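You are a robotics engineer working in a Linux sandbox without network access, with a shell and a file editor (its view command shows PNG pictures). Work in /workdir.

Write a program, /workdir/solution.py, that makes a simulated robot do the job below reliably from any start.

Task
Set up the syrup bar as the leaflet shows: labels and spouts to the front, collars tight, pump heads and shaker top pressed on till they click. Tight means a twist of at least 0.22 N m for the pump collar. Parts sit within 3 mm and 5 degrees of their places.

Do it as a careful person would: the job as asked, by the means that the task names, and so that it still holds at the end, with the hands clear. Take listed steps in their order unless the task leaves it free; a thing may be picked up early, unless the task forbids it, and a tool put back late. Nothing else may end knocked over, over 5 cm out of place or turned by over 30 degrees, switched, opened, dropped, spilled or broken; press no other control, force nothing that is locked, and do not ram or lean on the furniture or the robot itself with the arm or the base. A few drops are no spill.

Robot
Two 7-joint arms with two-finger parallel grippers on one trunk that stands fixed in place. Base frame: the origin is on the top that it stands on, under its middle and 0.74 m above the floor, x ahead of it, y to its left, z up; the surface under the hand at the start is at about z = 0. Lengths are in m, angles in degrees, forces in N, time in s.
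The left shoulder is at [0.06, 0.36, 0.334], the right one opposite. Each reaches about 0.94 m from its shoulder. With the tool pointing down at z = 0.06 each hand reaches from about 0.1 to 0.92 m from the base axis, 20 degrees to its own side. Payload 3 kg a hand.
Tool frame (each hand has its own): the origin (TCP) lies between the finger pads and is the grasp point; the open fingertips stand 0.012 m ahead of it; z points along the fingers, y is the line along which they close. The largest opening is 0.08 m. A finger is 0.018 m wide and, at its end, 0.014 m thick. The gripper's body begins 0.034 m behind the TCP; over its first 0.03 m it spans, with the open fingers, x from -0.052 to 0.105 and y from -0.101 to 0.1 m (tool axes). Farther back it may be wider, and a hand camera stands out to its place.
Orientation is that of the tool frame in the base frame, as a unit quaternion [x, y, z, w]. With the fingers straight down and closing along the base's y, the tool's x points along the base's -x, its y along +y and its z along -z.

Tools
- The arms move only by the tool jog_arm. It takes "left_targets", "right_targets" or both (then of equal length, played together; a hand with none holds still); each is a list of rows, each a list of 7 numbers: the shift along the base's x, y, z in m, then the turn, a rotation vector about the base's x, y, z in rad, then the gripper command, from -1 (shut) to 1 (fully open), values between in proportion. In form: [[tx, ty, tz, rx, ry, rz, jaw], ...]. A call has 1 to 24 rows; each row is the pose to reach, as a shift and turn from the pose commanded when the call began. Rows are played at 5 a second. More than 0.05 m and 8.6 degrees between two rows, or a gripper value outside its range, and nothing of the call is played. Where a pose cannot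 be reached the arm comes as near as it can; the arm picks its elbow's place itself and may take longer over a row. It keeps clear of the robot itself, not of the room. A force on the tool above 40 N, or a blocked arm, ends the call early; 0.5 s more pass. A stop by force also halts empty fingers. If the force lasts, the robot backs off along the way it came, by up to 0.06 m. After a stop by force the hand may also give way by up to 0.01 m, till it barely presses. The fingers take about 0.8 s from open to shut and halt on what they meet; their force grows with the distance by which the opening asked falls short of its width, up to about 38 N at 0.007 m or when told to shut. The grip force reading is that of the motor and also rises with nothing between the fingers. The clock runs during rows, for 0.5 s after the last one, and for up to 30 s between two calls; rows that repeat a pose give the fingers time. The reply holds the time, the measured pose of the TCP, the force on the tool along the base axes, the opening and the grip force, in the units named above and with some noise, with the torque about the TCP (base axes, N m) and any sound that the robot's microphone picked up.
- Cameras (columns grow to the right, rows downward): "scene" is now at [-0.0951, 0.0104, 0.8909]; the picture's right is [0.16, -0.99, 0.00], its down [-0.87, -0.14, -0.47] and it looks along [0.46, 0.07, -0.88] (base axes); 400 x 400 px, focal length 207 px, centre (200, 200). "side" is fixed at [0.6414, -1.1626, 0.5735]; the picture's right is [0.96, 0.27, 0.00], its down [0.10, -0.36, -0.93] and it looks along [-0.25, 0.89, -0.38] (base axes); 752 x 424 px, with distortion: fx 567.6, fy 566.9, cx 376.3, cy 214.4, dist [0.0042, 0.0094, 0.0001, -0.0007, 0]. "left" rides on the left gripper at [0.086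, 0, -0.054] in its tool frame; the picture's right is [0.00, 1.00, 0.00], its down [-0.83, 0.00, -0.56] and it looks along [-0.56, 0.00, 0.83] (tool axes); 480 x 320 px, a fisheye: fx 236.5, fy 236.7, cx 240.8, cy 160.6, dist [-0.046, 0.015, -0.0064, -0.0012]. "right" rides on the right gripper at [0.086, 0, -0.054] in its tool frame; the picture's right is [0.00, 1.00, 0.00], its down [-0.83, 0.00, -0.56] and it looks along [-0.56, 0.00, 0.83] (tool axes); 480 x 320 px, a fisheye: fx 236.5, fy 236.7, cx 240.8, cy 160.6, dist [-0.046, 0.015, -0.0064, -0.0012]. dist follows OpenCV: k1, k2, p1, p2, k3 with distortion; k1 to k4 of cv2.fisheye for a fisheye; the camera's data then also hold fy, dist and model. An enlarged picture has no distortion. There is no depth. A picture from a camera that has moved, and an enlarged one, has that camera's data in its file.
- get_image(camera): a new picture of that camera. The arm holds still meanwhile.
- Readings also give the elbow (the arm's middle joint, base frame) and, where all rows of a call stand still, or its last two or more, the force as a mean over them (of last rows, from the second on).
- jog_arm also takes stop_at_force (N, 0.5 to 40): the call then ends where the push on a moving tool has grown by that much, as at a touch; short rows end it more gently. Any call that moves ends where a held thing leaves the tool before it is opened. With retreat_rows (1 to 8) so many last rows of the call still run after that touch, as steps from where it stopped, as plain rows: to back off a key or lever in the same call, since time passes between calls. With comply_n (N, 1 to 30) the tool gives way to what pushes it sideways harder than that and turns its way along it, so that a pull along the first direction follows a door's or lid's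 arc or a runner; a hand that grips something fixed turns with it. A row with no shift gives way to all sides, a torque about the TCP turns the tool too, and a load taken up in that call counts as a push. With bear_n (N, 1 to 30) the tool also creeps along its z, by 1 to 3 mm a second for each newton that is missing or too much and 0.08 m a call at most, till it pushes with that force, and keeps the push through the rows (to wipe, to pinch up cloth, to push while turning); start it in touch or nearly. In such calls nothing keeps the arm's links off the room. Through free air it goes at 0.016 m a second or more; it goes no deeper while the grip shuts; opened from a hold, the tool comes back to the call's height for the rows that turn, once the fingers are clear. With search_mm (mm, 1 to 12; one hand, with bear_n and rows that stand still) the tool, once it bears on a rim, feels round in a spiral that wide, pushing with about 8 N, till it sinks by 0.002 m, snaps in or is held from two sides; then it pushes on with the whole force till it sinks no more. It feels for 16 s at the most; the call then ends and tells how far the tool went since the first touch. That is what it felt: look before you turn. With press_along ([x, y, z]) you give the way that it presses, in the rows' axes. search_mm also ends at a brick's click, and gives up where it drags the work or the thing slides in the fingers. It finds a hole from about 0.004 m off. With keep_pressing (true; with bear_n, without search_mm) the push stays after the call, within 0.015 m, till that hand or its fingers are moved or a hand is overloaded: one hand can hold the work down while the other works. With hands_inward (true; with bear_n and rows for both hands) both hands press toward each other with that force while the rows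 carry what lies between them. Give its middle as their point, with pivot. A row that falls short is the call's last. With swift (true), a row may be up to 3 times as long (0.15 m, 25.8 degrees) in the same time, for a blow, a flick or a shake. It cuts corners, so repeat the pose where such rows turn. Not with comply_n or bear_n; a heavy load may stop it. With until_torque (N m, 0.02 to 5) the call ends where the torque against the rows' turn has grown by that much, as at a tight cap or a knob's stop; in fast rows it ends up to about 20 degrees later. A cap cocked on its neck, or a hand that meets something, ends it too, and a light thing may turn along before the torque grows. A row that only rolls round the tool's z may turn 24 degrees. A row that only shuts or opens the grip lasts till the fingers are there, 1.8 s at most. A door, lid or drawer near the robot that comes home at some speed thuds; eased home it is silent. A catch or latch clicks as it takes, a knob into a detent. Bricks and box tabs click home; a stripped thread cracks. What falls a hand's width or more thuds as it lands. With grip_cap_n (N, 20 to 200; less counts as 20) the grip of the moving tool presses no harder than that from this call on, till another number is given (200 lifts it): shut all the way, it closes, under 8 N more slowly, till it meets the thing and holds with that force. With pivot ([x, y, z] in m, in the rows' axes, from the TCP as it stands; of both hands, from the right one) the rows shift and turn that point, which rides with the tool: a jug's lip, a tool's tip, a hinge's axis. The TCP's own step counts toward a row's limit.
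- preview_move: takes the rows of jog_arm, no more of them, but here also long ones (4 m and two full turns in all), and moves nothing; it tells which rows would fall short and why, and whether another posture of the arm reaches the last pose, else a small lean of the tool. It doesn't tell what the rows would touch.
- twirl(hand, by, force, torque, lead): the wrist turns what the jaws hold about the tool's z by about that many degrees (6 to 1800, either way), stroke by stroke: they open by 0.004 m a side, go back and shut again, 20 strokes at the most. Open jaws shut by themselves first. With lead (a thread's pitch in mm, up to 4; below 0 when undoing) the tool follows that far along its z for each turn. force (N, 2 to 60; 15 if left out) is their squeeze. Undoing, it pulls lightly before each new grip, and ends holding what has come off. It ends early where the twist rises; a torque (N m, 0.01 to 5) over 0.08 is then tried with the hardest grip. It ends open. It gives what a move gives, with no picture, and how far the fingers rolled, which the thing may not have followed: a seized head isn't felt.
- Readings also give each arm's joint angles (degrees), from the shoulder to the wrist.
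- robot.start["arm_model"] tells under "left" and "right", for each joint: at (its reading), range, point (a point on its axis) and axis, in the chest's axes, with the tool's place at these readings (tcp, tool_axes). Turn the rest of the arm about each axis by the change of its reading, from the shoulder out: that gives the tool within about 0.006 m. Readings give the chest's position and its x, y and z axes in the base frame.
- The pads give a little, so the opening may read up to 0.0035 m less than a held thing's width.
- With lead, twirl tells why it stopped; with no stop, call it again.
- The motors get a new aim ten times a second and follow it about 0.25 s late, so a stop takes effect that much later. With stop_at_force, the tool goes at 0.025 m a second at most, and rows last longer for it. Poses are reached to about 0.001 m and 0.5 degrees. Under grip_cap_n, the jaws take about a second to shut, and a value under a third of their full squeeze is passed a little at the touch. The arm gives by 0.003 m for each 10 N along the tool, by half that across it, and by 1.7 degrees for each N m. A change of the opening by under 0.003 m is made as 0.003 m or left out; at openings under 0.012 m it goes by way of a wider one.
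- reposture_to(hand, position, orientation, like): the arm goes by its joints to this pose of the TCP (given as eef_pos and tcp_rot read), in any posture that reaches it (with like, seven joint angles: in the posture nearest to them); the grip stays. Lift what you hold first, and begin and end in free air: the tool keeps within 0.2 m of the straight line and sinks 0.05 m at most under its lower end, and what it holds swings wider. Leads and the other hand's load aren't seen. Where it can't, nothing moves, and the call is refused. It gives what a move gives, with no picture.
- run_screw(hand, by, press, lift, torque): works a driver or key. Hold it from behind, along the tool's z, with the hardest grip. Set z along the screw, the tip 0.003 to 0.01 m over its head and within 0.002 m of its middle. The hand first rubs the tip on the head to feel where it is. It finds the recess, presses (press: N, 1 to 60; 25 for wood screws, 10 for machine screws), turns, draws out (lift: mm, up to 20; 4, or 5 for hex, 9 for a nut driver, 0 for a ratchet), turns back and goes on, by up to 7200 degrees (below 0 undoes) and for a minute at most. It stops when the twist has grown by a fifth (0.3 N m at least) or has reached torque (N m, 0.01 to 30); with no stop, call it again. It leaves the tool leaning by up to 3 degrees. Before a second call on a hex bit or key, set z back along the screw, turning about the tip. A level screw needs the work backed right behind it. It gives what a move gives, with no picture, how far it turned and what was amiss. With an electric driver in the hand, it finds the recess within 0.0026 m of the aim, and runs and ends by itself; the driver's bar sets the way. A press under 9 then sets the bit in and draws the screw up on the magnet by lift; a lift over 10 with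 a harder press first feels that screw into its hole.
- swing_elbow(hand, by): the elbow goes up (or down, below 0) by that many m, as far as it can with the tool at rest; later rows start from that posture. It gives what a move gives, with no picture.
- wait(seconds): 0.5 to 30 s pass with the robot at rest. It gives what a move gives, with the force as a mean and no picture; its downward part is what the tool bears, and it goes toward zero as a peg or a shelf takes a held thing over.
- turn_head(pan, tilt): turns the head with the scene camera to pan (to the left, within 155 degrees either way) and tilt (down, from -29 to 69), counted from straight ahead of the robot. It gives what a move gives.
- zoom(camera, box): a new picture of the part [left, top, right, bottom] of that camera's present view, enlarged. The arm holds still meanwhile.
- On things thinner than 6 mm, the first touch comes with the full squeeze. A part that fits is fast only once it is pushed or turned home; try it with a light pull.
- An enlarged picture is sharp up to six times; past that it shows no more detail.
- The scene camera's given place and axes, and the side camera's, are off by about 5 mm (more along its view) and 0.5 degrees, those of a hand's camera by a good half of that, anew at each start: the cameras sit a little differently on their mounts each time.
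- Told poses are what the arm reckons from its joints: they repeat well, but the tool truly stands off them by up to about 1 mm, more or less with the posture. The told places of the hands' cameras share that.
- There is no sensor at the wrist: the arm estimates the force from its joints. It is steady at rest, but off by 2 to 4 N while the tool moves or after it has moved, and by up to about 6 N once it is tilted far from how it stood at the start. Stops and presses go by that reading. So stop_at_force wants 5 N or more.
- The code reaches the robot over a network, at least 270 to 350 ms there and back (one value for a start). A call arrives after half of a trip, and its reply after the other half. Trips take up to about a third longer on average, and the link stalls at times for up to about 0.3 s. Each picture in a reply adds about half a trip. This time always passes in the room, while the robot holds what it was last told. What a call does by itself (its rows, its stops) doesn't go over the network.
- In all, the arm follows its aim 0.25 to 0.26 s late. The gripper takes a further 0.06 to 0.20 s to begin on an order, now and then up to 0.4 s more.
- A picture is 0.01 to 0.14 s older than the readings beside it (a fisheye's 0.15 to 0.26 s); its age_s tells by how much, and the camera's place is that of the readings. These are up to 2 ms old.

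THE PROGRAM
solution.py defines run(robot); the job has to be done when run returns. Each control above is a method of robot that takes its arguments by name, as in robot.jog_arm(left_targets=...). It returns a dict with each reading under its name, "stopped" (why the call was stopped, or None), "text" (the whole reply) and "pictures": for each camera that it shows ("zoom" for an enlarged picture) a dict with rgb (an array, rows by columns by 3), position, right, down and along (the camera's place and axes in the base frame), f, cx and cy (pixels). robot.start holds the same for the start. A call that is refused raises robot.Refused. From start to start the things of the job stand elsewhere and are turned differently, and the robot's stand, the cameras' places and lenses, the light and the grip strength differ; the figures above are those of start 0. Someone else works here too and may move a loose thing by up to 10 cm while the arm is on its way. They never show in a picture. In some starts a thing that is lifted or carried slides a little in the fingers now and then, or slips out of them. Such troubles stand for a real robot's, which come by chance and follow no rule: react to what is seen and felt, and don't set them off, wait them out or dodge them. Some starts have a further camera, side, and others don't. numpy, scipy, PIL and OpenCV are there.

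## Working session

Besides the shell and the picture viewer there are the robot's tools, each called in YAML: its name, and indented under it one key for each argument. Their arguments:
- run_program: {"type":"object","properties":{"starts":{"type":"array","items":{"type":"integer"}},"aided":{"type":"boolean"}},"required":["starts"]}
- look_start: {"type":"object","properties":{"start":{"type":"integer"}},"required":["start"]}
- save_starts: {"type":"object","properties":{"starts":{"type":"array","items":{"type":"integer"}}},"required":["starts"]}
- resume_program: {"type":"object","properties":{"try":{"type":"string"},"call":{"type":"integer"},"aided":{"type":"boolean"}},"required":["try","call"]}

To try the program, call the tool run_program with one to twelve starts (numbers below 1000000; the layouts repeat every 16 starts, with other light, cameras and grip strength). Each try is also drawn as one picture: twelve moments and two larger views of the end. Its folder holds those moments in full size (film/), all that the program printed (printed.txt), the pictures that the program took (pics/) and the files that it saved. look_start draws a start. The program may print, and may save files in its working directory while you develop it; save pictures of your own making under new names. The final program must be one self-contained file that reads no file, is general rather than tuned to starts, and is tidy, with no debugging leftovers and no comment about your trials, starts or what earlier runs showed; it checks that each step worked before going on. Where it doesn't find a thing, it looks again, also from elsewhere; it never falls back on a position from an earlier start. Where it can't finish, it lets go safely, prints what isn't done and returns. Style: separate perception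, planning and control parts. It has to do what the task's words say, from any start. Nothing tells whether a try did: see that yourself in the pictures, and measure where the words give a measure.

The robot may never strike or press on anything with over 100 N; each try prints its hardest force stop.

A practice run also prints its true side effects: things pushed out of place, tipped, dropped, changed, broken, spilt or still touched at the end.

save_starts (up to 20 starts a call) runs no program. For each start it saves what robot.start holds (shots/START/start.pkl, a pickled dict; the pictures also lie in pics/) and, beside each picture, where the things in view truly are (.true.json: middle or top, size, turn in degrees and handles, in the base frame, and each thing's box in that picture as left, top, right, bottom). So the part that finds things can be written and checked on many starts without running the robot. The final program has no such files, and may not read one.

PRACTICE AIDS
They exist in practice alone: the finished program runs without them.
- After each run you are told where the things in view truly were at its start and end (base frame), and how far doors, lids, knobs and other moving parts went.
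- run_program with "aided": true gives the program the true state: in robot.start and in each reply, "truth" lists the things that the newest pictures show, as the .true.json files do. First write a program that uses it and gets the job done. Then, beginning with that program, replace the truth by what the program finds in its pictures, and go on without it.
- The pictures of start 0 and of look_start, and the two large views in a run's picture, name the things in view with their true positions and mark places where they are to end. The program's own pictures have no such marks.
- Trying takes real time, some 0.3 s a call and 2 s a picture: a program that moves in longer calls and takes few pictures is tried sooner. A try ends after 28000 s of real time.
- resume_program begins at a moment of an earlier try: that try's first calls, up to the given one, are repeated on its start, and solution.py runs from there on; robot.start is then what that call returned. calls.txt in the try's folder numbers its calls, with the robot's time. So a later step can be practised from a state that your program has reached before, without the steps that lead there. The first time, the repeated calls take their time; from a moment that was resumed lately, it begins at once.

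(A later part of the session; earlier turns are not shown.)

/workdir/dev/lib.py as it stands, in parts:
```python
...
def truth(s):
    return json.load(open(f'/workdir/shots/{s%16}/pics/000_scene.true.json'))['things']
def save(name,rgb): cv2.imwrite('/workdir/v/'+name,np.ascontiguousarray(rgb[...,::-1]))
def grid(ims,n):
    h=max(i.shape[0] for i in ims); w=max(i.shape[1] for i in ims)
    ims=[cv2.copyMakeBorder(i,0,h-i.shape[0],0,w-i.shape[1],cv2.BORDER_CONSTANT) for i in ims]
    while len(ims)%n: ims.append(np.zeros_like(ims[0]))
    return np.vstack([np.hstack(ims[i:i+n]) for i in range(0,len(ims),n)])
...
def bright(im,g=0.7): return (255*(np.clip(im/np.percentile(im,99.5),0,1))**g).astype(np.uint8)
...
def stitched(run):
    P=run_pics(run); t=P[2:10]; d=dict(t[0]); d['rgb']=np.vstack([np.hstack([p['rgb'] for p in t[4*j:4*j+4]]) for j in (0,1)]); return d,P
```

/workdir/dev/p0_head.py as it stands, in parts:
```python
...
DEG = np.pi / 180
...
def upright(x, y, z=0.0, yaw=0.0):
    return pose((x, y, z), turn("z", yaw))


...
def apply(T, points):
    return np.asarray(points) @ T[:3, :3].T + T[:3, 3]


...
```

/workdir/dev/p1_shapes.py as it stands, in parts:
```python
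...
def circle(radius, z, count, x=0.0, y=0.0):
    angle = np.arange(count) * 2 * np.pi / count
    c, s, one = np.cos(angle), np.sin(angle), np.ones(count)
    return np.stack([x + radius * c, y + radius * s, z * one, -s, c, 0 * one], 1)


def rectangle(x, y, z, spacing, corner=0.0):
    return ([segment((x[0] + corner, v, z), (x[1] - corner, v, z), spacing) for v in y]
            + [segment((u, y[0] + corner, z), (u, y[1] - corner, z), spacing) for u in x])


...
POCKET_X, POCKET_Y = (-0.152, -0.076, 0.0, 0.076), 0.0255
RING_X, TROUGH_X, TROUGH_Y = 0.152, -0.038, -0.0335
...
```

```bash
cd /workdir; cat dev/p2b_find.py dev/p3_plan.py
```

```text
# ======================================================================================================
# Perception, part 2: finding the things on the table
# ======================================================================================================

WHOLE_AREA = np.array([[-0.02, 0.78], [-0.85, 0.85]])


@dataclass
class Paint:
    """The tint that a thing shows at the points `core` (its brightness, redness and blueness against the table's),
    and the share of its edges that can be made out from afar."""
    core: np.ndarray
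    tint: tuple
    spread: tuple
    clarity: float = 0.62

    def likeness(self, colours, table):
        tints = (colours - table) @ [[1 / 3, 1, 0], [1 / 3, -1, -1], [1 / 3, 0, 1]]
        return np.exp(-0.5 * (tints - self.tint) ** 2 @ np.power(self.spread, -2)).astype(np.float32)


def lattice(xs, ys, zs):
    return np.stack(np.meshgrid(xs, ys, zs), -1).reshape(-1, 3)


def rings(z, *radii):
    return np.vstack([circle(radius, z, 12)[:, :3] for radius in radii])


FLASK_CORE = lattice((-0.02, 0.02), (-0.02, 0.02), (0.04, 0.06, 0.08, 0.09, 0.1))
PAINTS = {
    STAND: Paint(lattice(np.linspace(-0.18, 0.18, 12), (-0.05, 0, 0.05), [0.03]), (-0.8, 0, 0.1), (0.35, 0.17, 0.14), 0.5),
    RACK: Paint(lattice((-0.1, -0.052, 0, 0.052, 0.1), (-0.015, 0, 0.015), [RACK_Z]), (-0.1, 0.12, -0.17), (0.3, 0.08, 0.08), 0.72),
    TROUGH: Paint(lattice(np.linspace(-0.13, 0.13, 9), (-0.01, 0, 0.01), [0.02]), (0.1, -0.07, 0.13), (0.45, 0.12, 0.09), 0.56),
    FLASKS[0]: Paint(FLASK_CORE, (0.05, 0, -0.2), (0.3, 0.07, 0.08)),
    FLASKS[1]: Paint(FLASK_CORE, (-0.86, 0.11, 0.02), (0.35, 0.12, 0.1)),
    FLASKS[2]: Paint(FLASK_CORE, (-0.72, 0.6, 0.15), (0.35, 0.22, 0.12)),
    FLASKS[3]: Paint(FLASK_CORE, (-0.5, -0.45, -0.32), (0.35, 0.2, 0.17)),
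    SHAKER: Paint(rings(0.03, 0.007, 0.014, 0.02), (-0.07, 0.23, 0.14), (0.3, 0.12, 0.08), 0.38),
    HEAD: Paint(rings(0.02, 0.007), (-0.75, -0.1, 0.17), (0.35, 0.12, 0.1), 0.7),
    COLLAR: Paint(rings(0.017, 0.012), (-0.15, 0.12, -0.54), (0.45, 0.15, 0.2), 0.75),
    TOP: Paint(rings(0.016, 0.01, 0.018), (0.1, -0.08, 0.14), (0.6, 0.15, 0.12), 0.48),
}


def plan_view(picture, z, step, area):
    """The picture's colours on a level grid at height z, the grid's points, and which of them it shows."""
    x, y = (np.arange(low, high, step) for low, high in area)
    points = np.stack([*np.meshgrid(x, y), np.full((len(y), len(x)), z)], -1)
    uv = picture.project(points)
    coarse = points[::4, ::4]
    covered = hidden(coarse.reshape(-1, 3), picture.eye, picture.blockers).reshape(coarse.shape[:2])
    shown = picture.shows(uv) & ~np.repeat(np.repeat(covered, 4, 0), 4, 1)[:len(y), :len(x)]
    blur = 0.4 * step / picture.grain(points.mean((0, 1)))
    return sample(picture.tones(blur).image, uv), points, shown


def table_colour(picture, area):
    colours, _, shown = plan_view(picture, 0, 0.004, area)
    return np.median(colours[shown] if shown.any() else colours.reshape(-1, 3), axis=0)


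def table_edges(picture, table):
    """The table's area, from where its colour ends at the sides and from the dark gap at its far edge."""
    colours, points, shown = plan_view(picture, 0, 0.004, np.array([[0.3, 0.92], [-1.0, 1.0]]))
    x, y = points[0, :, 0], points[:, 0, 1]
    plain = Paint(None, (-0.1, 0, 0), (0.45, 0.12, 0.15)).likeness(colours, table) > 0.25
    share = (plain & shown)[:, x < 0.75].sum(1) / shown[:, x < 0.75].sum(1).clip(1)
    left = y[(y > 0.42) & ((ndimage.maximum_filter1d(share, 15, origin=-7) < 0.2) | (y == y[-1]))][0]
    brightness = np.median(colours[(y > left - 1.0) & (y < left)].mean(-1), axis=0)
    far = x[x > 0.7][np.gradient(brightness)[x > 0.7].argmin()]
    return np.array([[WHOLE_AREA[0, 0], far], [WHOLE_AREA[1, 0], left]])


def lid_template(shape, yaw, step, half):
    """Layers that correlate with edge directions along the lid's outline and with the right colour inside it."""
    rows, spin = np.vstack(shape.creases), np.exp(1j * yaw)
    rows = rows[np.abs(rows[:, 2] - shape.lid) < 0.0025]
    edge, along, core = ((v[:, 0] + 1j * v[:, 1]) * spin for v in (rows, rows[:, 3:], PAINTS[shape].core))
    template = np.zeros((2 * half + 1, 2 * half + 1, 3), np.float32)
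    for layer, (places, weights) in enumerate(((edge, -(along ** 2).real), (edge, -(along ** 2).imag), (core, 0.5))):
        cells = tuple(np.round(v / step).astype(int) + half for v in (places.imag, places.real))
        np.add.at(template[..., layer], cells, weights / max(1, len(places)))
    return template


def lid_matches(shape, picture, area, table):
    """Upright poses within the area at which the picture looks most like the shape's lid, the best first."""
    step = max(np.clip(shape.radius / 30, 0.0008, 0.003), picture.grain(np.r_[area.mean(1), 0]))
    half = int(shape.radius / step) + 1
    colours, points, shown = plan_view(picture, shape.lid, step, area + [-half * step, half * step])
    if shown.sum() < 100:
        return
    image = cv2.GaussianBlur(colours, (0, 0), 0.6)
    noise = np.median(np.linalg.norm(np.diff(image, axis=1), axis=-1)[shown[:, 1:]]) + 0.004
    likeness = PAINTS[shape].likeness(cv2.GaussianBlur(colours, (0, 0), 0.0015 / step), table) * shown
    layers = cv2.GaussianBlur(np.dstack([Tones(image, noise, 1).edges * shown[..., None], likeness]), (0, 0), 0.6)
    likely = cv2.dilate(cv2.GaussianBlur(likeness, (0, 0), 0.005 / step), np.ones((int(max(0.025, shape.radius) / step),) * 2)) > 0.35
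    patches = ndimage.find_objects(ndimage.label(likely[half:-half, half:-half])[0])
    points, best = points[half:-half, half:-half], np.zeros(np.subtract(shown.shape, 2 * half), np.float32)
    best_yaw = np.zeros(best.shape)
    for yaw in np.linspace(0, shape.symmetry, int(shape.symmetry * half / 2.5) + 1, endpoint=False):
        template = lid_template(shape, yaw, step, half)
        for patch in patches:
            score = cv2.matchTemplate(layers[tuple(slice(s.start, s.stop + 2 * half) for s in patch)], template, cv2.TM_CCORR)
            best_yaw[patch][score > best[patch]], best[patch] = yaw, np.maximum(best[patch], score)
    while best.max() > 0.2:
        cell = np.unravel_index(best.argmax(), best.shape)
        yield upright(*points[cell][:2], 0, best_yaw[cell])
        cv2.circle(best, (int(cell[1]), int(cell[0])), int(min(1.5 * shape.radius, 0.035) / step), 0, -1)


def spot(shape, picture, area, count, taken=(), freedom=RESTING):
    """Sightings (score, pose) of the shape standing within the area and clear of the solids `taken`, the surest first."""
    table, paint, found = table_colour(picture, area), PAINTS[shape], []
    for T in lid_matches(shape, picture, area, table):
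        if len(taken) and distances(taken, apply(T, paint.core * [1, 1, 0] + 0.01 * UP)).min() < 0:
            continue
        yaws = (0, np.pi) if shape is STAND else (0,)
        fit = max((locate(shape, T @ upright(0, 0, 0, yaw), picture, 0.009, 0, freedom) for yaw in yaws), key=lambda fit: fit.support)
        colour = np.median(sample(picture.tones(1).image, picture.project(apply(fit.pose, paint.core))), axis=0)
        share = fit.count / len(Outline(shape, fit.pose, picture, whole=True).points)
        found.append((fit.support / paint.clarity * paint.likeness(colour, table) ** 0.3 * min(1, share / 0.7), fit.pose))
        if len(found) == count + 2:
            break
    return sorted(found, key=lambda sighting: -sighting[0])


def spot_leaflet(picture, area):
    guesses = [upright(0.56, area[1, 1] - 0.65, 0, yaw) for yaw in np.arange(-115, -64, 2.5) * DEG]
    starts = search(LEAFLET, guesses, grid_of(0.006, (0.16, 0, 0), (0, 0.35, 0)), picture, 0.006, 2)
    return max((locate(LEAFLET, start, picture, 0.035, 2 * DEG) for start in starts), key=lambda fit: fit.support)


def label_signs(T, picture):
    """For each face of a flask that the picture shows well (by quarter turns from its front): how much it looks printed."""
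    x, z = np.arange(-0.019, 0.019, 0.0004), np.arange(0.034, 0.073, 0.0004)
    signs = {}
    for quarter in range(4):
        face = T @ upright(0, 0, 0, quarter * np.pi / 2)
        points = apply(face, lattice(x, [-0.025], z)).reshape(len(x), len(z), 3)
        uv, probes = picture.project(points), points[::12, ::12].reshape(-1, 3)
        facing = unit(picture.eye - points.mean((0, 1))) @ -face[:3, 1]
        if facing > 0.27 and picture.shows(uv).all() and hidden(probes, picture.eye, picture.blockers).mean() < 0.3:
            grey = sample(picture.tones(0.7).image, uv).mean(-1)
            strokes = np.percentile(cv2.morphologyEx(grey, cv2.MORPH_BLACKHAT, np.ones((7, 1))), 80, axis=0)
            lines = [strokes[np.abs(z - height) < 0.002].mean() for height in (0.0537, 0.0684)]
            gaps = [strokes[np.abs(z - height) < 0.002].mean() for height in (0.046, 0.061)]
            signs[quarter] = np.sqrt(np.prod(np.maximum(np.array(lines) - max(gaps), 0)))
    return signs


# ======================================================================================================
# Planning: kinematics, clearance, postures and ways
# ======================================================================================================

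# Modified Denavit-Hartenberg rows (a, d, cos alpha, sin alpha) of the arm, and the tool on its last link.
LINKS = [(0, 0.333, 1, 0), (0, 0, 0, -1), (0, 0.316, 0, 1), (0.0825, 0, 0, 1), (-0.0825, 0.384, 0, -1),
         (0, 0, 0, 1), (0.088, 0, 0, 1)]
TOOL_ON_WRIST = pose((0, 0, 0.207), turn("z", np.pi))
EASY_POSTURE = np.array([0, 0, 0, -120, 0, 120, 0]) * DEG

# Balls (link, x, y, z, radius) that cover the arm; link 8 is the tool.
ARM_BALLS = np.array([
    (0, 0, 0, 0.05, 0.085), (0, -0.08, 0, 0.04, 0.08),
    (1, 0, -0.065, 0, 0.064), (1, 0, -0.03, -0.05, 0.062), (1, 0, 0, -0.12, 0.06), (1, 0, 0, -0.19, 0.06),
    (2, 0, 0, 0.065, 0.064), (2, 0, -0.05, 0.03, 0.062), (2, 0, -0.12, 0, 0.06), (2, 0, -0.18, 0, 0.06),
    (3, 0, 0, -0.09, 0.06), (3, 0.035, 0.02, -0.045, 0.058), (3, 0.0825, 0.055, 0, 0.057),
    (4, 0, 0, 0.055, 0.057), (4, -0.045, 0.04, 0.025, 0.058), (4, -0.0825, 0.09, 0, 0.06),
    (5, 0, 0, -0.23, 0.06), (5, 0, 0.03, -0.18, 0.055), (5, 0, 0.07, -0.13, 0.04), (5, 0, 0.085, -0.07, 0.042),
    (5, 0, 0.075, 0, 0.056),
    (6, 0, 0, -0.005, 0.056), (6, 0.088, 0.035, 0, 0.05), (6, 0.088, -0.015, 0, 0.05),
    (7, 0, 0, 0.07, 0.048), (8, 0, -0.058, -0.122, 0.032)])
HAND_BALLS = np.array(
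    [(8, 0, y, z, 0.025) for y in np.linspace(-0.079, 0.079, 7) for z in (-0.057, -0.078)]
    + [(8, -0.036, y, z, 0.017) for y in (-0.02, 0, 0.02) for z in (-0.056, -0.08)]
    + [(8, 0.088, 0, -0.056, 0.021), (8, 0.06, 0, -0.075, 0.014), (8, 0.035, 0, -0.09, 0.016)])
FINGER_BALLS = np.array([(8, 0, 0.007, 0.003, 0.01), (8, 0, 0.01, -0.011, 0.011), (8, 0, 0.013, -0.026, 0.013)])
ARM_MARGIN, HAND_MARGIN, ROBOT_MARGIN, JOINT_MARGIN = 0.008, 0.002, 0.006, 4 * DEG

HEAD_POST = [cylinder(0.058, (0, 0.09)), box((-0.115, 0.075), (-0.03, 0.03), (0.085, 0.12)),
             Solid(pose((-0.095, 0, 0.39), turn("y", -17.5 * DEG)), (0, 0, 0.3), 0.028),
             Solid(pose((-0.15, 0, 0.8), turn("y", 10 * DEG)), (0, 0, 0.18), 0.07)]


def link_pose(i, angle):
    a, d, ca, sa = LINKS[i]
    c, s = np.cos(angle), np.sin(angle)
    T = np.zeros(np.shape(angle) + (4, 4))
    T[..., 0, 0], T[..., 0, 1], T[..., 0, 3] = c, -s, a
    T[..., 1, 0], T[..., 1, 1], T[..., 1, 2], T[..., 1, 3] = s * ca, c * ca, -sa, -d * sa
    T[..., 2, 0], T[..., 2, 1], T[..., 2, 2], T[..., 2, 3] = s * sa, c * sa, ca, d * ca
    T[..., 3, 3] = 1
    return T


class Arm:
    """Kinematics of one arm. Postures are rows of seven angles in the convention of LINKS."""

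    def __init__(self, hand, model):
        side = -1 if hand == "left" else 1
        self.hand = hand
        self.sign = np.array([side, 1, side, -1, side, -1, side])
        self.zero = np.array([0, 0, 0, 0, 0, np.pi, 0])
        self.base = pose((*model["point"][0][:2], 0.001))
        self.low, self.high = np.sort(self.from_readings(np.array(model["range"]).T), axis=0)

    def from_readings(self, readings):
        return np.radians(readings) * self.sign + self.zero

    def to_readings(self, q):
        return np.degrees((q - self.zero) * self.sign)

    def frames(self, q):
        chain = [np.broadcast_to(self.base, q.shape[:-1] + (4, 4))]
        for i in range(7):
            chain.append(chain[-1] @ link_pose(i, q[..., i]))
        return np.stack(chain + [chain[-1] @ TOOL_ON_WRIST], -3)

    def tool(self, q):
        return self.frames(q)[..., 8, :, :]

    @staticmethod
    def jacobian(frames):
        axes = frames[..., 1:8, :3, 2]
        levers = frames[..., 8:, :3, 3] - frames[..., 1:8, :3, 3]
        return np.swapaxes(np.concatenate([np.cross(axes, levers), axes], -1), -1, -2)

    def joint_room(self, q):
        return np.minimum(q - self.low, self.high - q).min(-1)

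    def postures(self, T, spacing=14 * DEG):
        """Postures that put the tool at T, in closed form for a sweep of the last joint."""
        q7 = np.linspace(self.low[6], self.high[6], 329)
        wrist = inverse(self.base) @ T @ inverse(TOOL_ON_WRIST) @ np.linalg.inv(link_pose(6, q7))
        shoulder = np.einsum("nji,nj->ni", wrist[:, :3, :3], [0, 0, LINKS[0][1]] - wrist[:, :3, 3])
        offset, upper, fore = LINKS[3][0], LINKS[2][1], LINKS[4][1]
        a, b = np.hypot(offset, upper), np.hypot(offset, fore)
        bend = (a * a + b * b - (shoulder ** 2).sum(1)) / (2 * a * b)
        q4 = np.arccos(np.clip(bend, -1, 1)) - np.pi - np.arctan(offset / upper) - np.arctan(offset / fore)
        seen = np.linalg.inv(link_pose(3, q4) @ link_pose(4, 0 * q4)) @ [0, 0, -upper, 1]
        slant = seen[:, 2] / np.hypot(shoulder[:, 0], shoulder[:, 1])
        found = []
        for branch in (1, -1):
            q6 = np.arctan2(shoulder[:, 0], shoulder[:, 1]) + branch * np.arccos(np.clip(slant, -1, 1))
            w = np.einsum("nij,nj->ni", link_pose(5, q6)[:, :3, :3], shoulder)
            q5 = np.arctan2(seen[:, 1], seen[:, 0]) - np.arctan2(w[:, 1], w[:, 0])
            R = wrist[:, :3, :3] @ np.swapaxes((link_pose(3, q4) @ link_pose(4, q5) @ link_pose(5, q6))[:, :3, :3], 1, 2)
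            for k in (1, -1):
                q = np.stack([np.arctan2(k * R[:, 1, 2], k * R[:, 0, 2]), k * np.arccos(np.clip(R[:, 2, 2], -1, 1)),
                              np.arctan2(k * R[:, 2, 1], -k * R[:, 2, 0]), q4, q5, q6, q7], 1)
                found.append(q[(np.abs(bend) < 1) & (np.abs(slant) < 1)])
        q = (np.concatenate(found) - self.low) % (2 * np.pi) + self.low
        q = q[self.joint_room(q) > JOINT_MARGIN]
        travelled = np.cumsum(np.linalg.norm(np.diff(q, axis=0, prepend=q[:1]), axis=1))
        return q[np.unique(travelled // spacing, return_index=True)[1]]

    def step_to(self, q, T):
        """One least-motion step of postures q toward the tool pose T, and how far off they were."""
        frames = self.frames(q)
        tool = frames[..., 8, :, :]
        error = np.concatenate([T[..., :3, 3] - tool[..., :3, 3],
                                np.cross(tool[..., :3, :3], T[..., :3, :3], axis=-2).sum(-1) / 2], -1)
        J = self.jacobian(frames)
        Jt = np.swapaxes(J, -1, -2)
        step = (Jt @ np.linalg.solve(J @ Jt + 1e-5 * np.eye(6), error[..., None]))[..., 0]
        return q + step, np.linalg.norm(error * [1, 1, 1, 0.2, 0.2, 0.2], axis=-1)

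    def follow(self, q, poses):
        """The postures (steps, n, 7) that straight moves through `poses` lead to, and which ones keep up."""
        trail, keeps_up = [q], np.ones(len(q), bool)
        for A, B in zip(poses, poses[1:]):
            shift, spin = B[:3, 3] - A[:3, 3], rotation_between(A, B)
            count = int(max(np.linalg.norm(shift) / 0.03, np.linalg.norm(spin) / (10 * DEG))) + 1
            for t in np.arange(1, count + 1) / count:
                T = pose(A[:3, 3] + t * shift, Rotation.from_rotvec(t * spin).as_matrix() @ A[:3, :3])
                q, error = self.step_to(self.step_to(q, T)[0], T)
                keeps_up &= (error < 0.005) & (np.abs(q - trail[-1]).max(-1) < 25 * DEG)
                trail.append(q)
        return np.array(trail), keeps_up

    def balls(self, q, table):
        frames = self.frames(q)[..., table[:, 0].astype(int), :3, :]
        return (frames[..., :3] @ table[:, 1:4, None])[..., 0] + frames[..., 3]


class Space:
    """What one arm, with its opening and load, has to keep clear of."""

    def __init__(self, arm, solids, other_arm, other_q, opening=0.08, load=()):
        fingers = FINGER_BALLS + [0, 0, opening / 2, 0, 0]
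        self.arm, self.solids = arm, list(solids)
        self.table = np.vstack([ARM_BALLS, HAND_BALLS, fingers, fingers * [1, 1, -1, 1, 1], np.reshape(load, (-1, 5))])
        self.radii = self.table[:, 4]
        self.margins = np.zeros(len(self.table))
        self.margins[:len(ARM_BALLS) + len(HAND_BALLS)] = HAND_MARGIN
        self.margins[:len(ARM_BALLS)] = ARM_MARGIN
        self.moving = self.table[:, 0] >= 2
        other = np.vstack([ARM_BALLS, HAND_BALLS[::3], [(8, 0, y, -0.012, 0.03) for y in (-0.04, 0.04)]])
        self.other_centres, self.other_radii = other_arm.balls(other_q, other), other[:, 4]

    def clearances(self, q):
        """The least room, beyond the margins, of the arm's links and of the hand with its load."""
        centres = self.arm.balls(q, self.table).astype(np.float32)
        links = self.table[:, 0]
        room = distances(self.solids, centres).min(-1) - self.margins
        robot = np.minimum(distances(HEAD_POST, centres).min(-1), self._gaps(centres, self.other_centres, self.other_radii))
        for near, far in ((links <= 1, links >= 5), (links == 2, links >= 6), (links == 3, links >= 8)):
            robot[..., far] = np.minimum(robot[..., far], self._gaps(centres[..., far, :], centres[..., near, :], self.radii[near]))
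        room = np.minimum(room, robot - ROBOT_MARGIN) - self.radii
        return room[..., self.moving & (links < 7)].min(-1), room[..., links >= 7].min(-1)

    @staticmethod
    def _gaps(points, centres, radii):
        squares = ((points ** 2).sum(-1)[..., None] + (centres ** 2).sum(-1)[..., None, :]
                   - 2 * points @ np.swapaxes(centres, -1, -2))
        return (np.sqrt(np.maximum(squares, 0)) - radii).min(-1)

    def rate(self, q, poses):
        """A cost for each start posture of going straight through `poses`; infinite where it can't."""
        trail, keeps_up = self.arm.follow(q, poses)
        joints = self.arm.joint_room(trail).min(0)
        cost = np.full(len(q), np.inf)
        ok = np.flatnonzero(keeps_up & (joints > JOINT_MARGIN))
        if len(ok):
            trail = trail[:, ok]
            links, hand = (room.min(0) for room in self.clearances(trail))
            agility = np.linalg.svd(self.arm.jacobian(self.arm.frames(trail[[0, -1]])), compute_uv=False)[..., -1].min(0)
            value = (3 * np.clip(1 - links / 0.06, 0, 1) ** 2 + 2 * np.clip(1 - hand / 0.02, 0, 1) ** 2
                     + 3 * np.clip(1 - joints[ok] / (25 * DEG), 0, 1) ** 2 + 3 * np.clip(1 - agility / 0.1, 0, 1) ** 2
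                     + 0.25 * (((trail[0] - EASY_POSTURE) * [0.6, 0.6, 1, 0.3, 1, 0.5, 0.5]) ** 2).sum(-1))
            cost[ok] = np.where((links > 0) & (hand > 0) & (agility > 0.025), value, np.inf)
        return cost

    def best_postures(self, poses, near=None):
        """(cost, start posture) for going straight through `poses`, the best first."""
        q = self.arm.postures(poses[0])
        if len(q):
            q = q[np.minimum(*self.clearances(q)) > 0]
        if not len(q):
            return []
        cost = self.rate(q, poses)
        if near is not None:
            cost = cost + 0.15 * np.abs(q - near).max(-1)
        return [(cost[i], q[i]) for i in np.argsort(cost) if np.isfinite(cost[i])]

    def leg_is_free(self, start, goal, max_lean):
        """Whether a straight move of the joints is clear and keeps the tool near its line and its lean."""
        t = np.linspace(0, 1, int(np.abs(goal - start).max() / (2.5 * DEG)) + 3)[:, None]
        q = start + t * (goal - start)
        tools = self.arm.tool(q)
        points = tools[:, :3, 3]
        line = unit(points[-1] - points[0])
        along = np.clip((points - points[0]) @ line, 0, np.linalg.norm(points[-1] - points[0]))
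        gravity = tools[:, 2, :3]
        if (np.linalg.norm(points - points[0] - along[:, None] * line, axis=1).max() > 0.15
                or points[:, 2].min() < min(points[0, 2], points[-1, 2]) - 0.035
                or (gravity @ gravity[0]).min() < np.cos(max_lean)):
            return False
        ramp = np.minimum(t, 1 - t)[:, 0] * np.abs(goal - start).max() / (20 * DEG)
        for room in self.clearances(q):
            at_ends = np.where(t[:, 0] < 0.5, room[0], room[-1])
            if (room < np.minimum(0.015, at_ends - 0.002 + 0.012 * ramp)).any():
                return False
        return True

    def _middle(self, start, goal, rise, keep_lean):
        """A posture half way, with the tool at the ends' height plus `rise`."""
        q = (start + goal) / 2
        A, B = self.arm.tool(np.array([start, goal]))
        for _ in range(8):
            T = self.arm.tool(q)
            if keep_lean:
                T[:3, :3] = Rotation.from_rotvec(np.cross(T[:3, :3] @ A[2, :3], UP)).as_matrix() @ T[:3, :3]
            T[2, 3] += np.clip((A[2, 3] + B[2, 3]) / 2 + rise - T[2, 3], -0.05, 0.05)
            q = self.arm.step_to(q, T)[0]
        return q

    def _split(self, start, goal, max_lean, depth):
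        if self.leg_is_free(start, goal, max_lean):
            return [goal]
        for rise in (0.0, 0.06, 0.14) if depth else ():
            middle = self._middle(start, goal, rise, max_lean < np.pi / 2)
            if self.arm.joint_room(middle) > JOINT_MARGIN and min(self.clearances(middle)) > 0.015:
                first = self._split(start, middle, max_lean, depth - 1)
                second = first and self._split(middle, goal, max_lean, depth - 1)
                if second:
                    return first + second
        return None

    def way(self, start, goal, max_lean=np.pi):
        """Postures to pass through from start to goal by straight moves of the joints, or None."""
        direct = self._split(start, goal, max_lean, 2)
        if direct:
            return direct
        A, B = self.arm.tool(np.array([start, goal]))
        lean = turn("z", -np.arctan2(A[0, 1], -A[1, 1]) + np.pi) @ A[:3, :3] if max_lean < np.pi / 2 else turn("y", np.pi)
        stops = [self.arm.postures(pose((x, y, z), turn("z", heading) @ lean), 40 * DEG)
                 for x, y in self.arm.base[:2, 3] * [[1, 0.9], [1, 0.4], [1, -0.1]] + [[0.4, 0], [0.34, 0], [0.24, 0]]
                 for z in (0.38, 0.52) for heading in np.arange(0, 360, 60) * DEG]
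        stops = np.concatenate(stops)
        stops = stops[np.minimum(*self.clearances(stops)) > 0.03]
        detour = np.linalg.norm(stops - start, axis=1) + np.linalg.norm(stops - goal, axis=1)
        for stop in stops[np.argsort(detour)[:15]]:
            first = self._split(start, stop, max_lean, 2)
            second = first and self._split(stop, goal, max_lean, 2)
            if second:
                return first + second
        return None
```

```bash
cd /workdir; cat dev/devtail.py dev/x_data.py dev/x_survey.py dev/lib.py dev/off.py dev/t5.py; ls runs runs/006_start0 | head -60; cat shots/0/pics/*scene*.true.json | head -c 3000
```

```text
# ---- development logger ----
import time as _time, pickle as _pickle, traceback as _tb
_LOG = open('log.txt', 'w'); _T0 = _time.time(); _PICS = []
np.set_printoptions(precision=2, suppress=True, linewidth=250)
def log(*a): print(*a, file=_LOG, flush=True)
class _Spy:
    def __init__(s, robot): s.robot = robot; s.start = robot.start; s.Refused = robot.Refused; s.n = 0; s.last = robot.start; s.truth = []
    def __getattr__(s, name):
        def call(**k):
            s.n += 1
            kk = {a: (round(b, 3) if isinstance(b, float) else b) for a, b in k.items() if a not in ('left_targets', 'right_targets', 'position', 'orientation', 'like', 'hand')}
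            try: r = getattr(s.robot, name)(**k)
            except s.robot.Refused as e:
                log(f'#{s.n}', name, kk, 'REFUSED', e); raise
            if 'truth' in r: s.truth = r['truth']
            if name in ('zoom', 'get_image'):
                pic = list(r['pictures'].values())[0]
                _PICS.append(dict(n=s.n, camera=k['camera'], kind=name, position=pic['position'], cx=pic['cx'], truth=r.get('truth'),
                                  **{a: s.last[a] for a in ('left_eef_pos', 'left_tcp_rot', 'right_eef_pos', 'right_tcp_rot', 'left_width', 'right_width')}))
                log(f'#{s.n}', name, kk); return r
            if 'left_eef_pos' in r: s.last = r
            h = 'left' if 'left_targets' in k or k.get('hand') == 'left' else 'right'
            extra = [l for l in r['text'].split('\n') if not l.startswith(('left_', 'right_', 'chest', 'head pan', 'time_s', 'left joints', 'right joints', 'stops so far'))]
            rows = k.get(h + '_targets')
            log(f'#{s.n}', name, kk or '', h[0], (f'd={(np.array(rows[-1][:3]) * 1000).round(1)} j={rows[-1][6]:.2f} n={len(rows)}' if rows else ''), 't', r.get('time_s'), 'p', r.get(h + '_eef_pos'), 'F', r.get(h + '_ft_force'), 'T', r.get(h + '_ft_torque'),
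                'w', r.get(h + '_width'), r.get(h + '_grip_force'), ('q', r.get(h + '_joint angles')) if name == 'reposture_to' else '', ' | '.join(extra))
            return r
        return call
_run = run if 'run' in globals() else None
def run(robot):
    global SPY
    SPY = _Spy(robot)
    try: (globals().get('experiment') or _run)(SPY)
    except Exception:
        log(_tb.format_exc()); print(_tb.format_exc()[-700:])
    finally:
        log('REAL', round(_time.time() - _T0), 'cpu', round(_time.process_time())); _pickle.dump(_PICS, open('pics.pkl', 'wb'))

CAM = pose((0.086, 0, -0.054), np.array([[0, -0.8272, -0.5619], [1, 0, 0], [0, -0.5619, 0.8272]]))
def experiment(robot):
    st = {'r': robot.start}
    arms = {h: Arm(h, robot.start['arm_model'][h]) for h in HANDS}
    T = robot.start['truth']; stand = [t for t in T if t['name'] == 'syrup stand'][0]['centre']
    sol = [box((-1, 2), (-2, 2), (-1, 0)), box((-1, 2), (stand[1] + 0.645, 3), (-1, 3)), box((.79, 2), (-2, 2), (-1, 3)),
           Solid(pose((0.64, stand[1], 0.13), turn('y', 30 * DEG)), (0.02, 0.28, 0.17))]
    for t in T: sol.append(Solid(upright(*t['centre'], t['yaw'] * DEG), np.array(t['size']) / 2 + (np.array([.015, .015, 0]) if t['name'] == 'pump' else 0)))
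    q = lambda h: arms[h].from_readings(st['r'][h + '_joint angles'])
    def space(h): o = HANDS[h == 'left']; return Space(arms[h], sol, arms[o], q(o))
    def travel(h, goal):
        way = space(h).way(q(h), goal)
        if not way: log('no way'); return False
        for w in way:
            P = arms[h].tool(w)
            try: st['r'] = robot.reposture_to(hand=h, position=list(P[:3, 3]), orientation=list(Rotation.from_matrix(P[:3, :3]).as_quat()), like=list(arms[h].to_readings(w)))
            except robot.Refused: return False
        return True
    def park(h): travel(h, np.array([-25 if h == 'left' else 0, -10, 0, -50, 0, 60, 0]) * DEG)
    def view(h, P, half, heading, tilt, dist, tag, full=False):
        G = tool_pose((0, 0, 0), heading * DEG, tilt * DEG); C = G @ CAM
        G[:3, 3] = np.array(P) - C[:3, 2] * dist - C[:3, 3]
        b = space(h).best_postures([G], q(h))
        if not b: log('no posture', tag); return
        if not travel(h, b[0][1]): return
        a = int(236.5 * half / dist)
        robot.zoom(camera=h, box=[240 - a, 160 - a, 240 + a, 160 + a]); _PICS[-1]['tag'] = tag
        if full: robot.get_image(camera=h); _PICS[-1]['tag'] = tag + '_full'
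    park('left')
    S = np.array([0.432, 0.036, 0.02])
    for h in ('right', 'left'):
        for heading, dy, tilt in ((0, -0.1, 0), (0, 0.1, 0), (90, -0.1, 0), (-90, 0.1, 0), (160, 0, -20), (0, -0.12, -30), (0, 0.12, -30)):
            view(h, S + [0, dy, 0], 0.12, heading, tilt, 0.25, 'stand')
        if h == 'right':
            for heading, tilt in ((0, 0), (90, -25), (0, 25)): view(h, (0.488, -0.254, 0.135), 0.035, heading, tilt, 0.2, 'pump')
            view(h, (0.487, -0.27, 0.085), 0.09, 0, 25, 0.28, 'pumpall'); view(h, (0.486, -0.33, 0.1), 0.13, 0, 0, 0.26, 'rack')
            for heading, tilt in ((0, -20), (90, 0), (180, 0)): view(h, (0.353, -0.217, 0.01), 0.042, heading, tilt, 0.19, 'head')
            view(h, (0.323, -0.05, 0.01), 0.06, 0, -20, 0.2, 'trough'); view(h, (0.323, -0.05, 0.01), 0.06, 90, 0, 0.2, 'trough')
        else:
            for heading, tilt in ((-90, 0), (180, 0), (-120, -25)): view(h, (0.208, -0.178, 0.01), 0.028, heading, tilt, 0.19, 'collar')
            for heading, tilt in ((-90, 0), (180, 0), (-150, -25)): view(h, (0.135, -0.035, 0.01), 0.055, heading, tilt, 0.2, 'top')
            for heading, tilt in ((180, 0), (-90, 0), (180, 25), (0, -30)): view(h, (0.418, 0.443, 0.04), 0.05, heading, tilt, 0.21, 'shaker')
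            for heading, tilt in ((180, 0), (-115, 0), (-115, 20), (0, -30)): view(h, (0.335, 0.304, 0.09), 0.07, heading, tilt, 0.22, 'flask', True)
            for heading, tilt in ((0, 0), (90, 0)): view(h, (0.605, 0.294, 0.09), 0.07, heading, tilt, 0.22, 'cake')
        park(h)
    robot.turn_head(pan=0, tilt=62)
    robot.get_image(camera='scene')

def experiment(robot):
    st = {'r': robot.start}
    arms = {h: Arm(h, robot.start['arm_model'][h]) for h in HANDS}
    def park(h):
        w = np.array([-25 if h == 'left' else 0, -10, 0, -50, 0, 60, 0]) * DEG; P = arms[h].tool(w)
        st['r'] = robot.reposture_to(hand=h, position=list(P[:3, 3]), orientation=list(Rotation.from_matrix(P[:3, :3]).as_quat()), like=list(arms[h].to_readings(w)))
    robot.turn_head(pan=0, tilt=62)
    f = robot.get_image(camera='scene')['pictures']['scene']['f']
    park('right'); park('left')
    robot.get_image(camera='scene')
    s = int(0.47 * f)
    for j in (-1, 0):
        for i in (-2, -1, 0, 1):
            robot.zoom(camera='scene', box=[200 + i * s, 200 + j * s, 200 + (i + 1) * s, 200 + (j + 1) * s])
import numpy as np, cv2, json, pickle, glob
def load_pic(path):
    j=json.load(open(path[:-4]+'.json'))
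    for k in ('position','right','down','along','dist'):
        if k in j: j[k]=np.array(j[k],float)
    j['rgb']=cv2.imread(path)[...,::-1].copy()
    return j
def proj(p,X):
    X=np.asarray(X,float); d=X-p['position']
    x=d@p['right']; y=d@p['down']; z=d@p['along']
    f=p['f']; fy=p.get('fy',f)
    if p.get('model')=='fisheye':
        r=np.hypot(x,y)+1e-12; th=np.arctan2(r,z); k=p['dist']; t2=th*th
        td=th*(1+t2*(k[0]+t2*(k[1]+t2*(k[2]+t2*k[3]))))
        return np.stack([p['cx']+f*td*x/r,p['cy']+fy*td*y/r],-1)
    return np.stack([p['cx']+f*x/z,p['cy']+fy*y/z],-1)
def ortho(p,z=0,xr=(-0.2,0.9),yr=(-0.8,0.95),res=0.003):
    xs=np.arange(xr[1],xr[0],-res); ys=np.arange(yr[1],yr[0],-res)
    X,Y=np.meshgrid(xs,ys,indexing='ij')
    uv=proj(p,np.stack([X,Y,np.full_like(X,z)],-1)).astype(np.float32)
    return cv2.remap(p['rgb'],uv[...,0]-.5,uv[...,1]-.5,cv2.INTER_LINEAR)
def truth(s):
    return json.load(open(f'/workdir/shots/{s%16}/pics/000_scene.true.json'))['things']
def save(name,rgb): cv2.imwrite('/workdir/v/'+name,np.ascontiguousarray(rgb[...,::-1]))
def grid(ims,n):
    h=max(i.shape[0] for i in ims); w=max(i.shape[1] for i in ims)
    ims=[cv2.copyMakeBorder(i,0,h-i.shape[0],0,w-i.shape[1],cv2.BORDER_CONSTANT) for i in ims]
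    while len(ims)%n: ims.append(np.zeros_like(ims[0]))
    return np.vstack([np.hstack(ims[i:i+n]) for i in range(0,len(ims),n)])
def run_pics(run):
    meta=pickle.load(open(f'/workdir/runs/{run}/pics.pkl','rb'))
    files=[f for f in sorted(glob.glob(f'/workdir/runs/{run}/pics/*.png'),key=lambda f:int(f.split('/')[-1].split('_')[0])) if not f.split('/')[-1].startswith('000_')]
    out=[]
    for m,f in zip(meta,files):
        p=load_pic(f); assert np.allclose(p['position'],m['position'],atol=1e-3),(f,m); p.update({k:v for k,v in m.items() if k not in p}); p['file']=f; out.append(p)
    return out
def bright(im,g=0.7): return (255*(np.clip(im/np.percentile(im,99.5),0,1))**g).astype(np.uint8)
def label(im,t): im=np.ascontiguousarray(im); cv2.putText(im,str(t),(4,16),0,0.55,(0,255,255),1); return im
def stitched(run):
    P=run_pics(run); t=P[2:10]; d=dict(t[0]); d['rgb']=np.vstack([np.hstack([p['rgb'] for p in t[4*j:4*j+4]]) for j in (0,1)]); return d,P
import sys,time; sys.path.insert(0,'/workdir/dev')
from lib import *
import os
exec(''.join(open('/workdir/dev/'+p+'.py').read() for p in ['p0_head','p1_shapes','p2a_fit','p2b_find','p3_plan'] if os.path.exists('/workdir/dev/'+p+'.py')))
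np.set_printoptions(precision=2,suppress=True,linewidth=200)
def overlay(shape,T,pic,g=0.6,win=0.0006,im=None):
    im=bright(pic.rgb,g).copy() if im is None else im; o=Outline(shape,T,pic)
    if len(o.points)>5:
        off,sure,_=o.match(win)
        for (u,v),s in zip(o.uv,sure): cv2.circle(im,(int(round(u*8)),int(round(v*8))),6,(0,255,0) if s>0.4 else (255,0,0),-1,cv2.LINE_AA,3)
    return im
def desc(T): return f'xyz {T[:3,3]*1000} yaw {np.degrees(yaw_of(T)):.2f} lean {np.degrees(lean_of(T)):.2f}'
def edge_report(shape,items,win=0.001,names=None):
    """per edge: best offsets (horizontal normal/radial, z) in mm"""
    acc={}
    for T,pic in items:
        eye=apply(inverse(T),pic.eye); rows=shape.edges(eye); ids=np.concatenate([[i if i<len(shape.creases) else -1-int(round(np.hypot(*r[0,:2])*1e4))]*len(r) for i,r in enumerate(rows)])
        o=Outline(shape,T,pic)
        if len(o.points)<6: continue
        off,sure,d=o.match(win); d=d@T[:3,:3]
        vert=np.abs(o.local[:,5])>0.9
        n=np.where(vert[:,None],unit(o.local[:,:3]*[1,1,0]),np.cross(o.local[:,3:],UP))
        for k in np.unique(ids[o.index]):
            m=ids[o.index]==k; acc.setdefault(k,[]).append(np.c_[(d*n).sum(1)[m],d[m,2],off[m],sure[m]])
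    out={}
    for k,v in sorted(acc.items()):
        v=np.vstack(v); w=v[:,3]; x=np.zeros(2)
        for _ in range(6):
            ww=w/(1+((v[:,2]-v[:,:2]@x)/0.0002)**2); x=np.linalg.solve(v[:,:2].T@(v[:,:2]*ww[:,None])+0.05*np.eye(2),v[:,:2].T@(ww*v[:,2]))
        r=v[:,2]-v[:,:2]@x
        out[k]=(x*1000,w.mean(),np.median(np.abs(r[w>0.2]))*1000 if (w>.2).any() else 9,len(v))
    return out
def fit_dims(build,D,free,T,pics,mounts=None,wins=(0.003,0.002,0.0015,0.001,0.001,0.0007,0.0007,0.0005,0.0005,0.0005),calib=False,tfree=(0.02,0.02,1e-5,1e-5,1e-5,0.5),dsig=0.003):
    D=dict(D); D0=dict(D); n=len(free); cams=list(HANDS); st=np.zeros(6+12)
    if mounts:
        for i,c in enumerate(cams): st[6+6*i:12+6*i]=np.r_[mounts[c][:3,3],Rotation.from_matrix(mounts[c][:3,:3]).as_rotvec()]
    for win in wins:
        sh=build(D); sp=np.r_[tfree,([.003]*3+[.006]*3)*2 if calib else [1e-7]*12,[dsig]*n]
        N=np.diag(sp**-2.); g=np.zeros(18+n); g[18:]=-np.array([D[k]-D0[k] for k in free])/dsig**2; TT=T@twist(st[:6]); S=[]
        alts=[build({**D,k:D[k]+1e-7}) for k in free]
        for p in pics:
            k=6+6*cams.index(p.camera); p.pose=p.told@twist(st[k:k+6]); o=Outline(sh,TT,p); eye=apply(inverse(TT),p.eye)
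            if len(o.points)<6: continue
            off,sure,d=o.match(win); J=np.zeros((len(off),18+n)); J[:,:6]=levers(o.points,d,TT); J[:,k:k+6]=-levers(o.points,d,p.pose)
            base=np.vstack(sh.edges(eye))
            for j,a in enumerate(alts):
                e=np.vstack(a.edges(eye))
                if len(e)==len(base): J[:,18+j]=(((e-base)[o.index,:3]/1e-7)@TT[:3,:3].T*d).sum(1)
            w=sure/(0.6*win)**2; N+=J.T@(J*w[:,None]); g+=J.T@(w*off); S.append(sure.mean())
        x=np.linalg.solve(N,g); st+=x[:18]
        for j,k in enumerate(free): D[k]+=x[18+j]
    sd=np.sqrt(np.diag(np.linalg.inv(N)))[18:]
    print(' '.join(f'{k}={D[k]*1000:.2f}({s*1000:.2f})' for k,s in zip(free,sd)),'support',np.array(S))
    return D,T@twist(st[:6]),{c:twist(st[6+6*i:12+6*i]) for i,c in enumerate(cams)}
exec(open('dev/off.py').read())
def robot_blockers(run):
    st=pickle.load(open('shots/0/start.pkl','rb')); out=list(HEAD_POST[:2])
    for h in HANDS:
        a=Arm(h,st['arm_model'][h]); q=np.array([-25 if h=='left' else 0,-10,0,-50,0,60,0])*DEG
        for c,r in zip(a.balls(q,ARM_BALLS),ARM_BALLS[:,4]): out.append(cylinder(r,span(c[2],0.6*r),*c[:2]))
    return out
if __name__=='__main__':
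  B=robot_blockers(0); ims=[]
  for s in map(int,sys.argv[1:]):
    d,P=stitched(f'007_start{s}'); p=Picture(d,'scene',blockers=B); im=bright(p.rgb).copy(); t=time.time()
    area=table_edges(p,table_colour(p,np.array([[.1,.5],[-.45,.4]]))); f=spot_leaflet(p,area); print(s,round(f.support,2),end='')
    overlay(LEAFLET,f.pose,p,im=im,win=.002); p.blockers+=[b.moved(f.pose) for b in LEAFLET.bulk[:1]]; line=''; taken=[b.moved(f.pose) for b in LEAFLET.bulk]
    for sh,n in [(STAND,1),(RACK,1)]+[(F,1) for F in FLASKS]+[(SHAKER,1),(TROUGH,1),(COLLAR,4),(HEAD,4),(TOP,1)]:
        L=spot(sh,p,area,n,taken,UNCALIBRATED if sh is STAND else RESTING); line+=f' | {sh.name.split()[-1 if "pump" in sh.name or "top" in sh.name else 0][:5]} '+' '.join(f'{a:.2f}' for a,T in L[:n+1])
        tt=[t for t in truth(s) if t['name'].split()[0]==sh.name.split()[0] and n==1 and sh is not TOP and 'pump' not in t['name'] or sh is STAND and 'stand' in t['name']]
        if tt and L: line+=f' ({np.linalg.norm(L[0][1][:2,3]-tt[0]["centre"][:2])*1000:.0f},{np.degrees(wrap(yaw_of(L[0][1])-tt[0]["yaw"]*DEG,sh.symmetry or 1e-3)):.0f})'
        for a,T in L[:n]:
            if a>0.72: overlay(sh,T,p,im=im,win=0.0015); p.blockers+=[b.moved(T) for b in sh.opaque]; taken+=[b.moved(T) for b in sh.bulk]
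    print(line,round(time.time()-t)); ims.append(im)
  save('a.png',grid(ims[:2],1))
runs:
002_start0
003_start1
003_start12
003_start19
003_start2
003_start3
003_start5
003_start6
003_start7
004_start0
005_start0
006_start0
007_start32
007_start33
007_start34
007_start35
007_start36
007_start37
007_start38
007_start39

runs/006_start0:
calls.txt
film
film.png
log.txt
pics
pics.pkl
printed.txt
solution.py
{"time_s": 0.0, "things": [{"name": "syrup stand", "centre": [0.432, 0.036, 0.022], "size": [0.39, 0.125, 0.044], "yaw": -90.0, "tilt": 0, "foot_top_z": [0.0, 0.044], "box": [173, 172, 255, 208]}, {"name": "drip trough", "centre": [0.323, 0.049, 0.01], "size": [0.29, 0.04, 0.02], "yaw": -90.0, "tilt": 0, "foot_top_z": [0.0, 0.02], "box": [177, 201, 240, 219]}, {"name": "cake batter syrup flask", "centre": [0.605, 0.294, 0.068], "size": [0.05, 0.05, 0.135], "yaw": 87.0, "tilt": 0, "foot_top_z": [0.0, 0.135], "box": [163, 138, 177, 162]}, {"name": "pump", "centre": [0.488, -0.254, 0.084], "size": [0.027, 0.027, 0.156], "yaw": -92.0, "tilt": 0, "foot_top_z": [0.006, 0.162], "box": [273, 170, 286, 189]}, {"name": "chocolate syrup flask", "centre": [0.335, 0.304, 0.068], "size": [0.05, 0.05, 0.135], "yaw": 155.0, "tilt": 0, "foot_top_z": [0.0, 0.135], "box": [145, 184, 164, 207]}, {"name": "pump", "centre": [0.486, -0.306, 0.084], "size": [0.027, 0.027, 0.156], "yaw": -92.0, "tilt": 0, "foot_top_z": [0.006, 0.162], "box": [284, 171, 298, 191]}, {"name": "raspberry syrup flask", "centre": [0.313, 0.541, 0.068], "size": [0.05, 0.05, 0.135], "yaw": 54.0, "tilt": 0, "foot_top_z": [0.0, 0.135], "box": [93, 181, 116, 204]}, {"name": "pump", "centre": [0.485, -0.358, 0.084], "size": [0.027, 0.027, 0.156], "yaw": -92.0, "tilt": 0, "foot_top_z": [0.006, 0.162], "box": [295, 173, 311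, 193]}, {"name": "mint syrup flask", "centre": [0.101, 0.201, 0.068], "size": [0.05, 0.05, 0.135], "yaw": -18.0, "tilt": 0, "foot_top_z": [0.0, 0.135], "box": [153, 237, 174, 259]}, {"name": "pump", "centre": [0.483, -0.41, 0.084], "size": [0.027, 0.027, 0.156], "yaw": -92.0, "tilt": 0, "foot_top_z": [0.006, 0.162], "box": [306, 175, 323, 194]}, {"name": "sprinkle shaker", "centre": [0.418, 0.443, 0.034], "size": [0.044, 0.044, 0.068], "yaw": -180.0, "tilt": 0, "foot_top_z": [0.0, 0.068], "box": [127, 172, 139, 186]}, {"name": "pump collar", "centre": [0.208, -0.178, 0.009], "size": [0.037, 0.037, 0.017], "yaw": -122.0, "tilt": 0, "foot_top_z": [0.0, 0.017], "box": [252, 236, 261, 246]}, {"name": "pump head", "centre": [0.353, -0.217, 0.011], "size": [0.028, 0.069, 0.021], "yaw": -10.0, "tilt": 0, "foot_top_z": [0.0, 0.021], "box": [258, 207, 274, 215]}, {"name": "pump collar", "centre": [0.258, -0.303, 0.009], "size": [0.037, 0.037, 0.017], "yaw": -68.0, "tilt": 0, "foot_top_z": [0.0, 0.017], "box": [281, 230, 291, 239]}, {"name": "pump head", "centre": [0.384, -0.378, 0.011], "size": [0.028, 0.069, 0.021], "yaw": 140.0, "tilt": 0, "foot_top_z": [0.0, 0.021], "box": [295, 205, 309, 218]}, {"name": "pump collar", "centre": [0.179, -0.299, 0.009], "size": [0.037, 0.037, 0.017], "yaw": -75.0, "tilt": 0, "foot_top_z": [0.0, 0.017], "box": [280, 247, 290, 257]}]}
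```

View /workdir/start0/pics/000_scene.png

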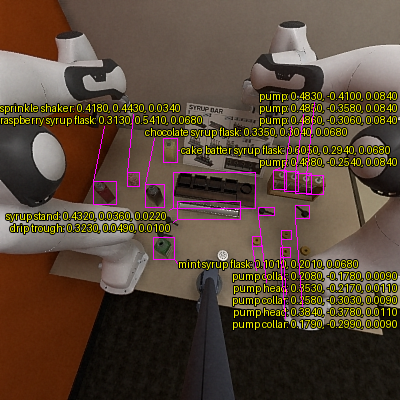

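View /workdir/start0/pics/000_side.png

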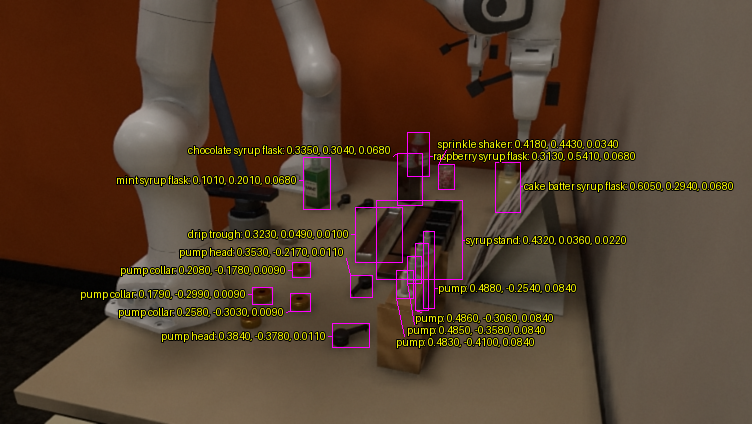

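```bash
cd /workdir; export OMP_NUM_THREADS=1 OPENBLAS_NUM_THREADS=1; cat > dev/t7.py <<'E'
exec(open('dev/off.py').read())
import matplotlib
E
python3 -c "import matplotlib" ; cat > dev/t7.py <<'E'
exec(open('dev/off.py').read())
ims=[]
for s in range(16):
    im=np.full((260,440,3),255,np.uint8); P=lambda x,y:(int(230-y*260),int(235-x*260))
    for y in (.36,-.36): cv2.circle(im,P(0.06,y),int(.085*260),(150,150,150),-1)
    for t in truth(s):
        T=upright(*t['centre'][:2],0,t['yaw']*DEG); a,b=np.array(t['size'][:2])/2
        pts=np.array([P(*p[:2]) for p in apply(T,[[-a,-b,0],[a,-b,0],[a,b,0],[-a,b,0]])])
        n=t['name']; c={'cake':(200,200,0),'choc':(120,60,0),'rasp':(220,0,80),'mint':(0,180,0),'spri':(255,120,255),'drip':(0,160,255)}.get(n[:4],(255,140,0) if 'collar' in n else (0,0,0))
        cv2.polylines(im,[pts],True,c,2 if 'flask' in n else 1)
        if 'stand' in n:
            w=t['centre'][1]+.65; cv2.line(im,P(0,w),P(.8,w),(255,100,0),2); cv2.line(im,P(.8,w),P(.8,w-1.3),(100,100,100),1); cv2.circle(im,P(*apply(T,[RING_X,POCKET_Y,0])[:2]),6,(0,0,0),1)
    cv2.putText(im,str(s),(400,20),0,.6,(0,0,0),2); cv2.rectangle(im,(0,0),(439,259),(0,0,0)); ims.append(im)
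save('a.png',grid(ims,4))
d,P=stitched('007_start32'); save('b.png',bright(d['rgb']))
E
python3 dev/t7.py
```

```text
Traceback (most recent call last):
  File "<string>", line 1, in <module>
    import matplotlib
ModuleNotFoundError: No module named 'matplotlib'
```

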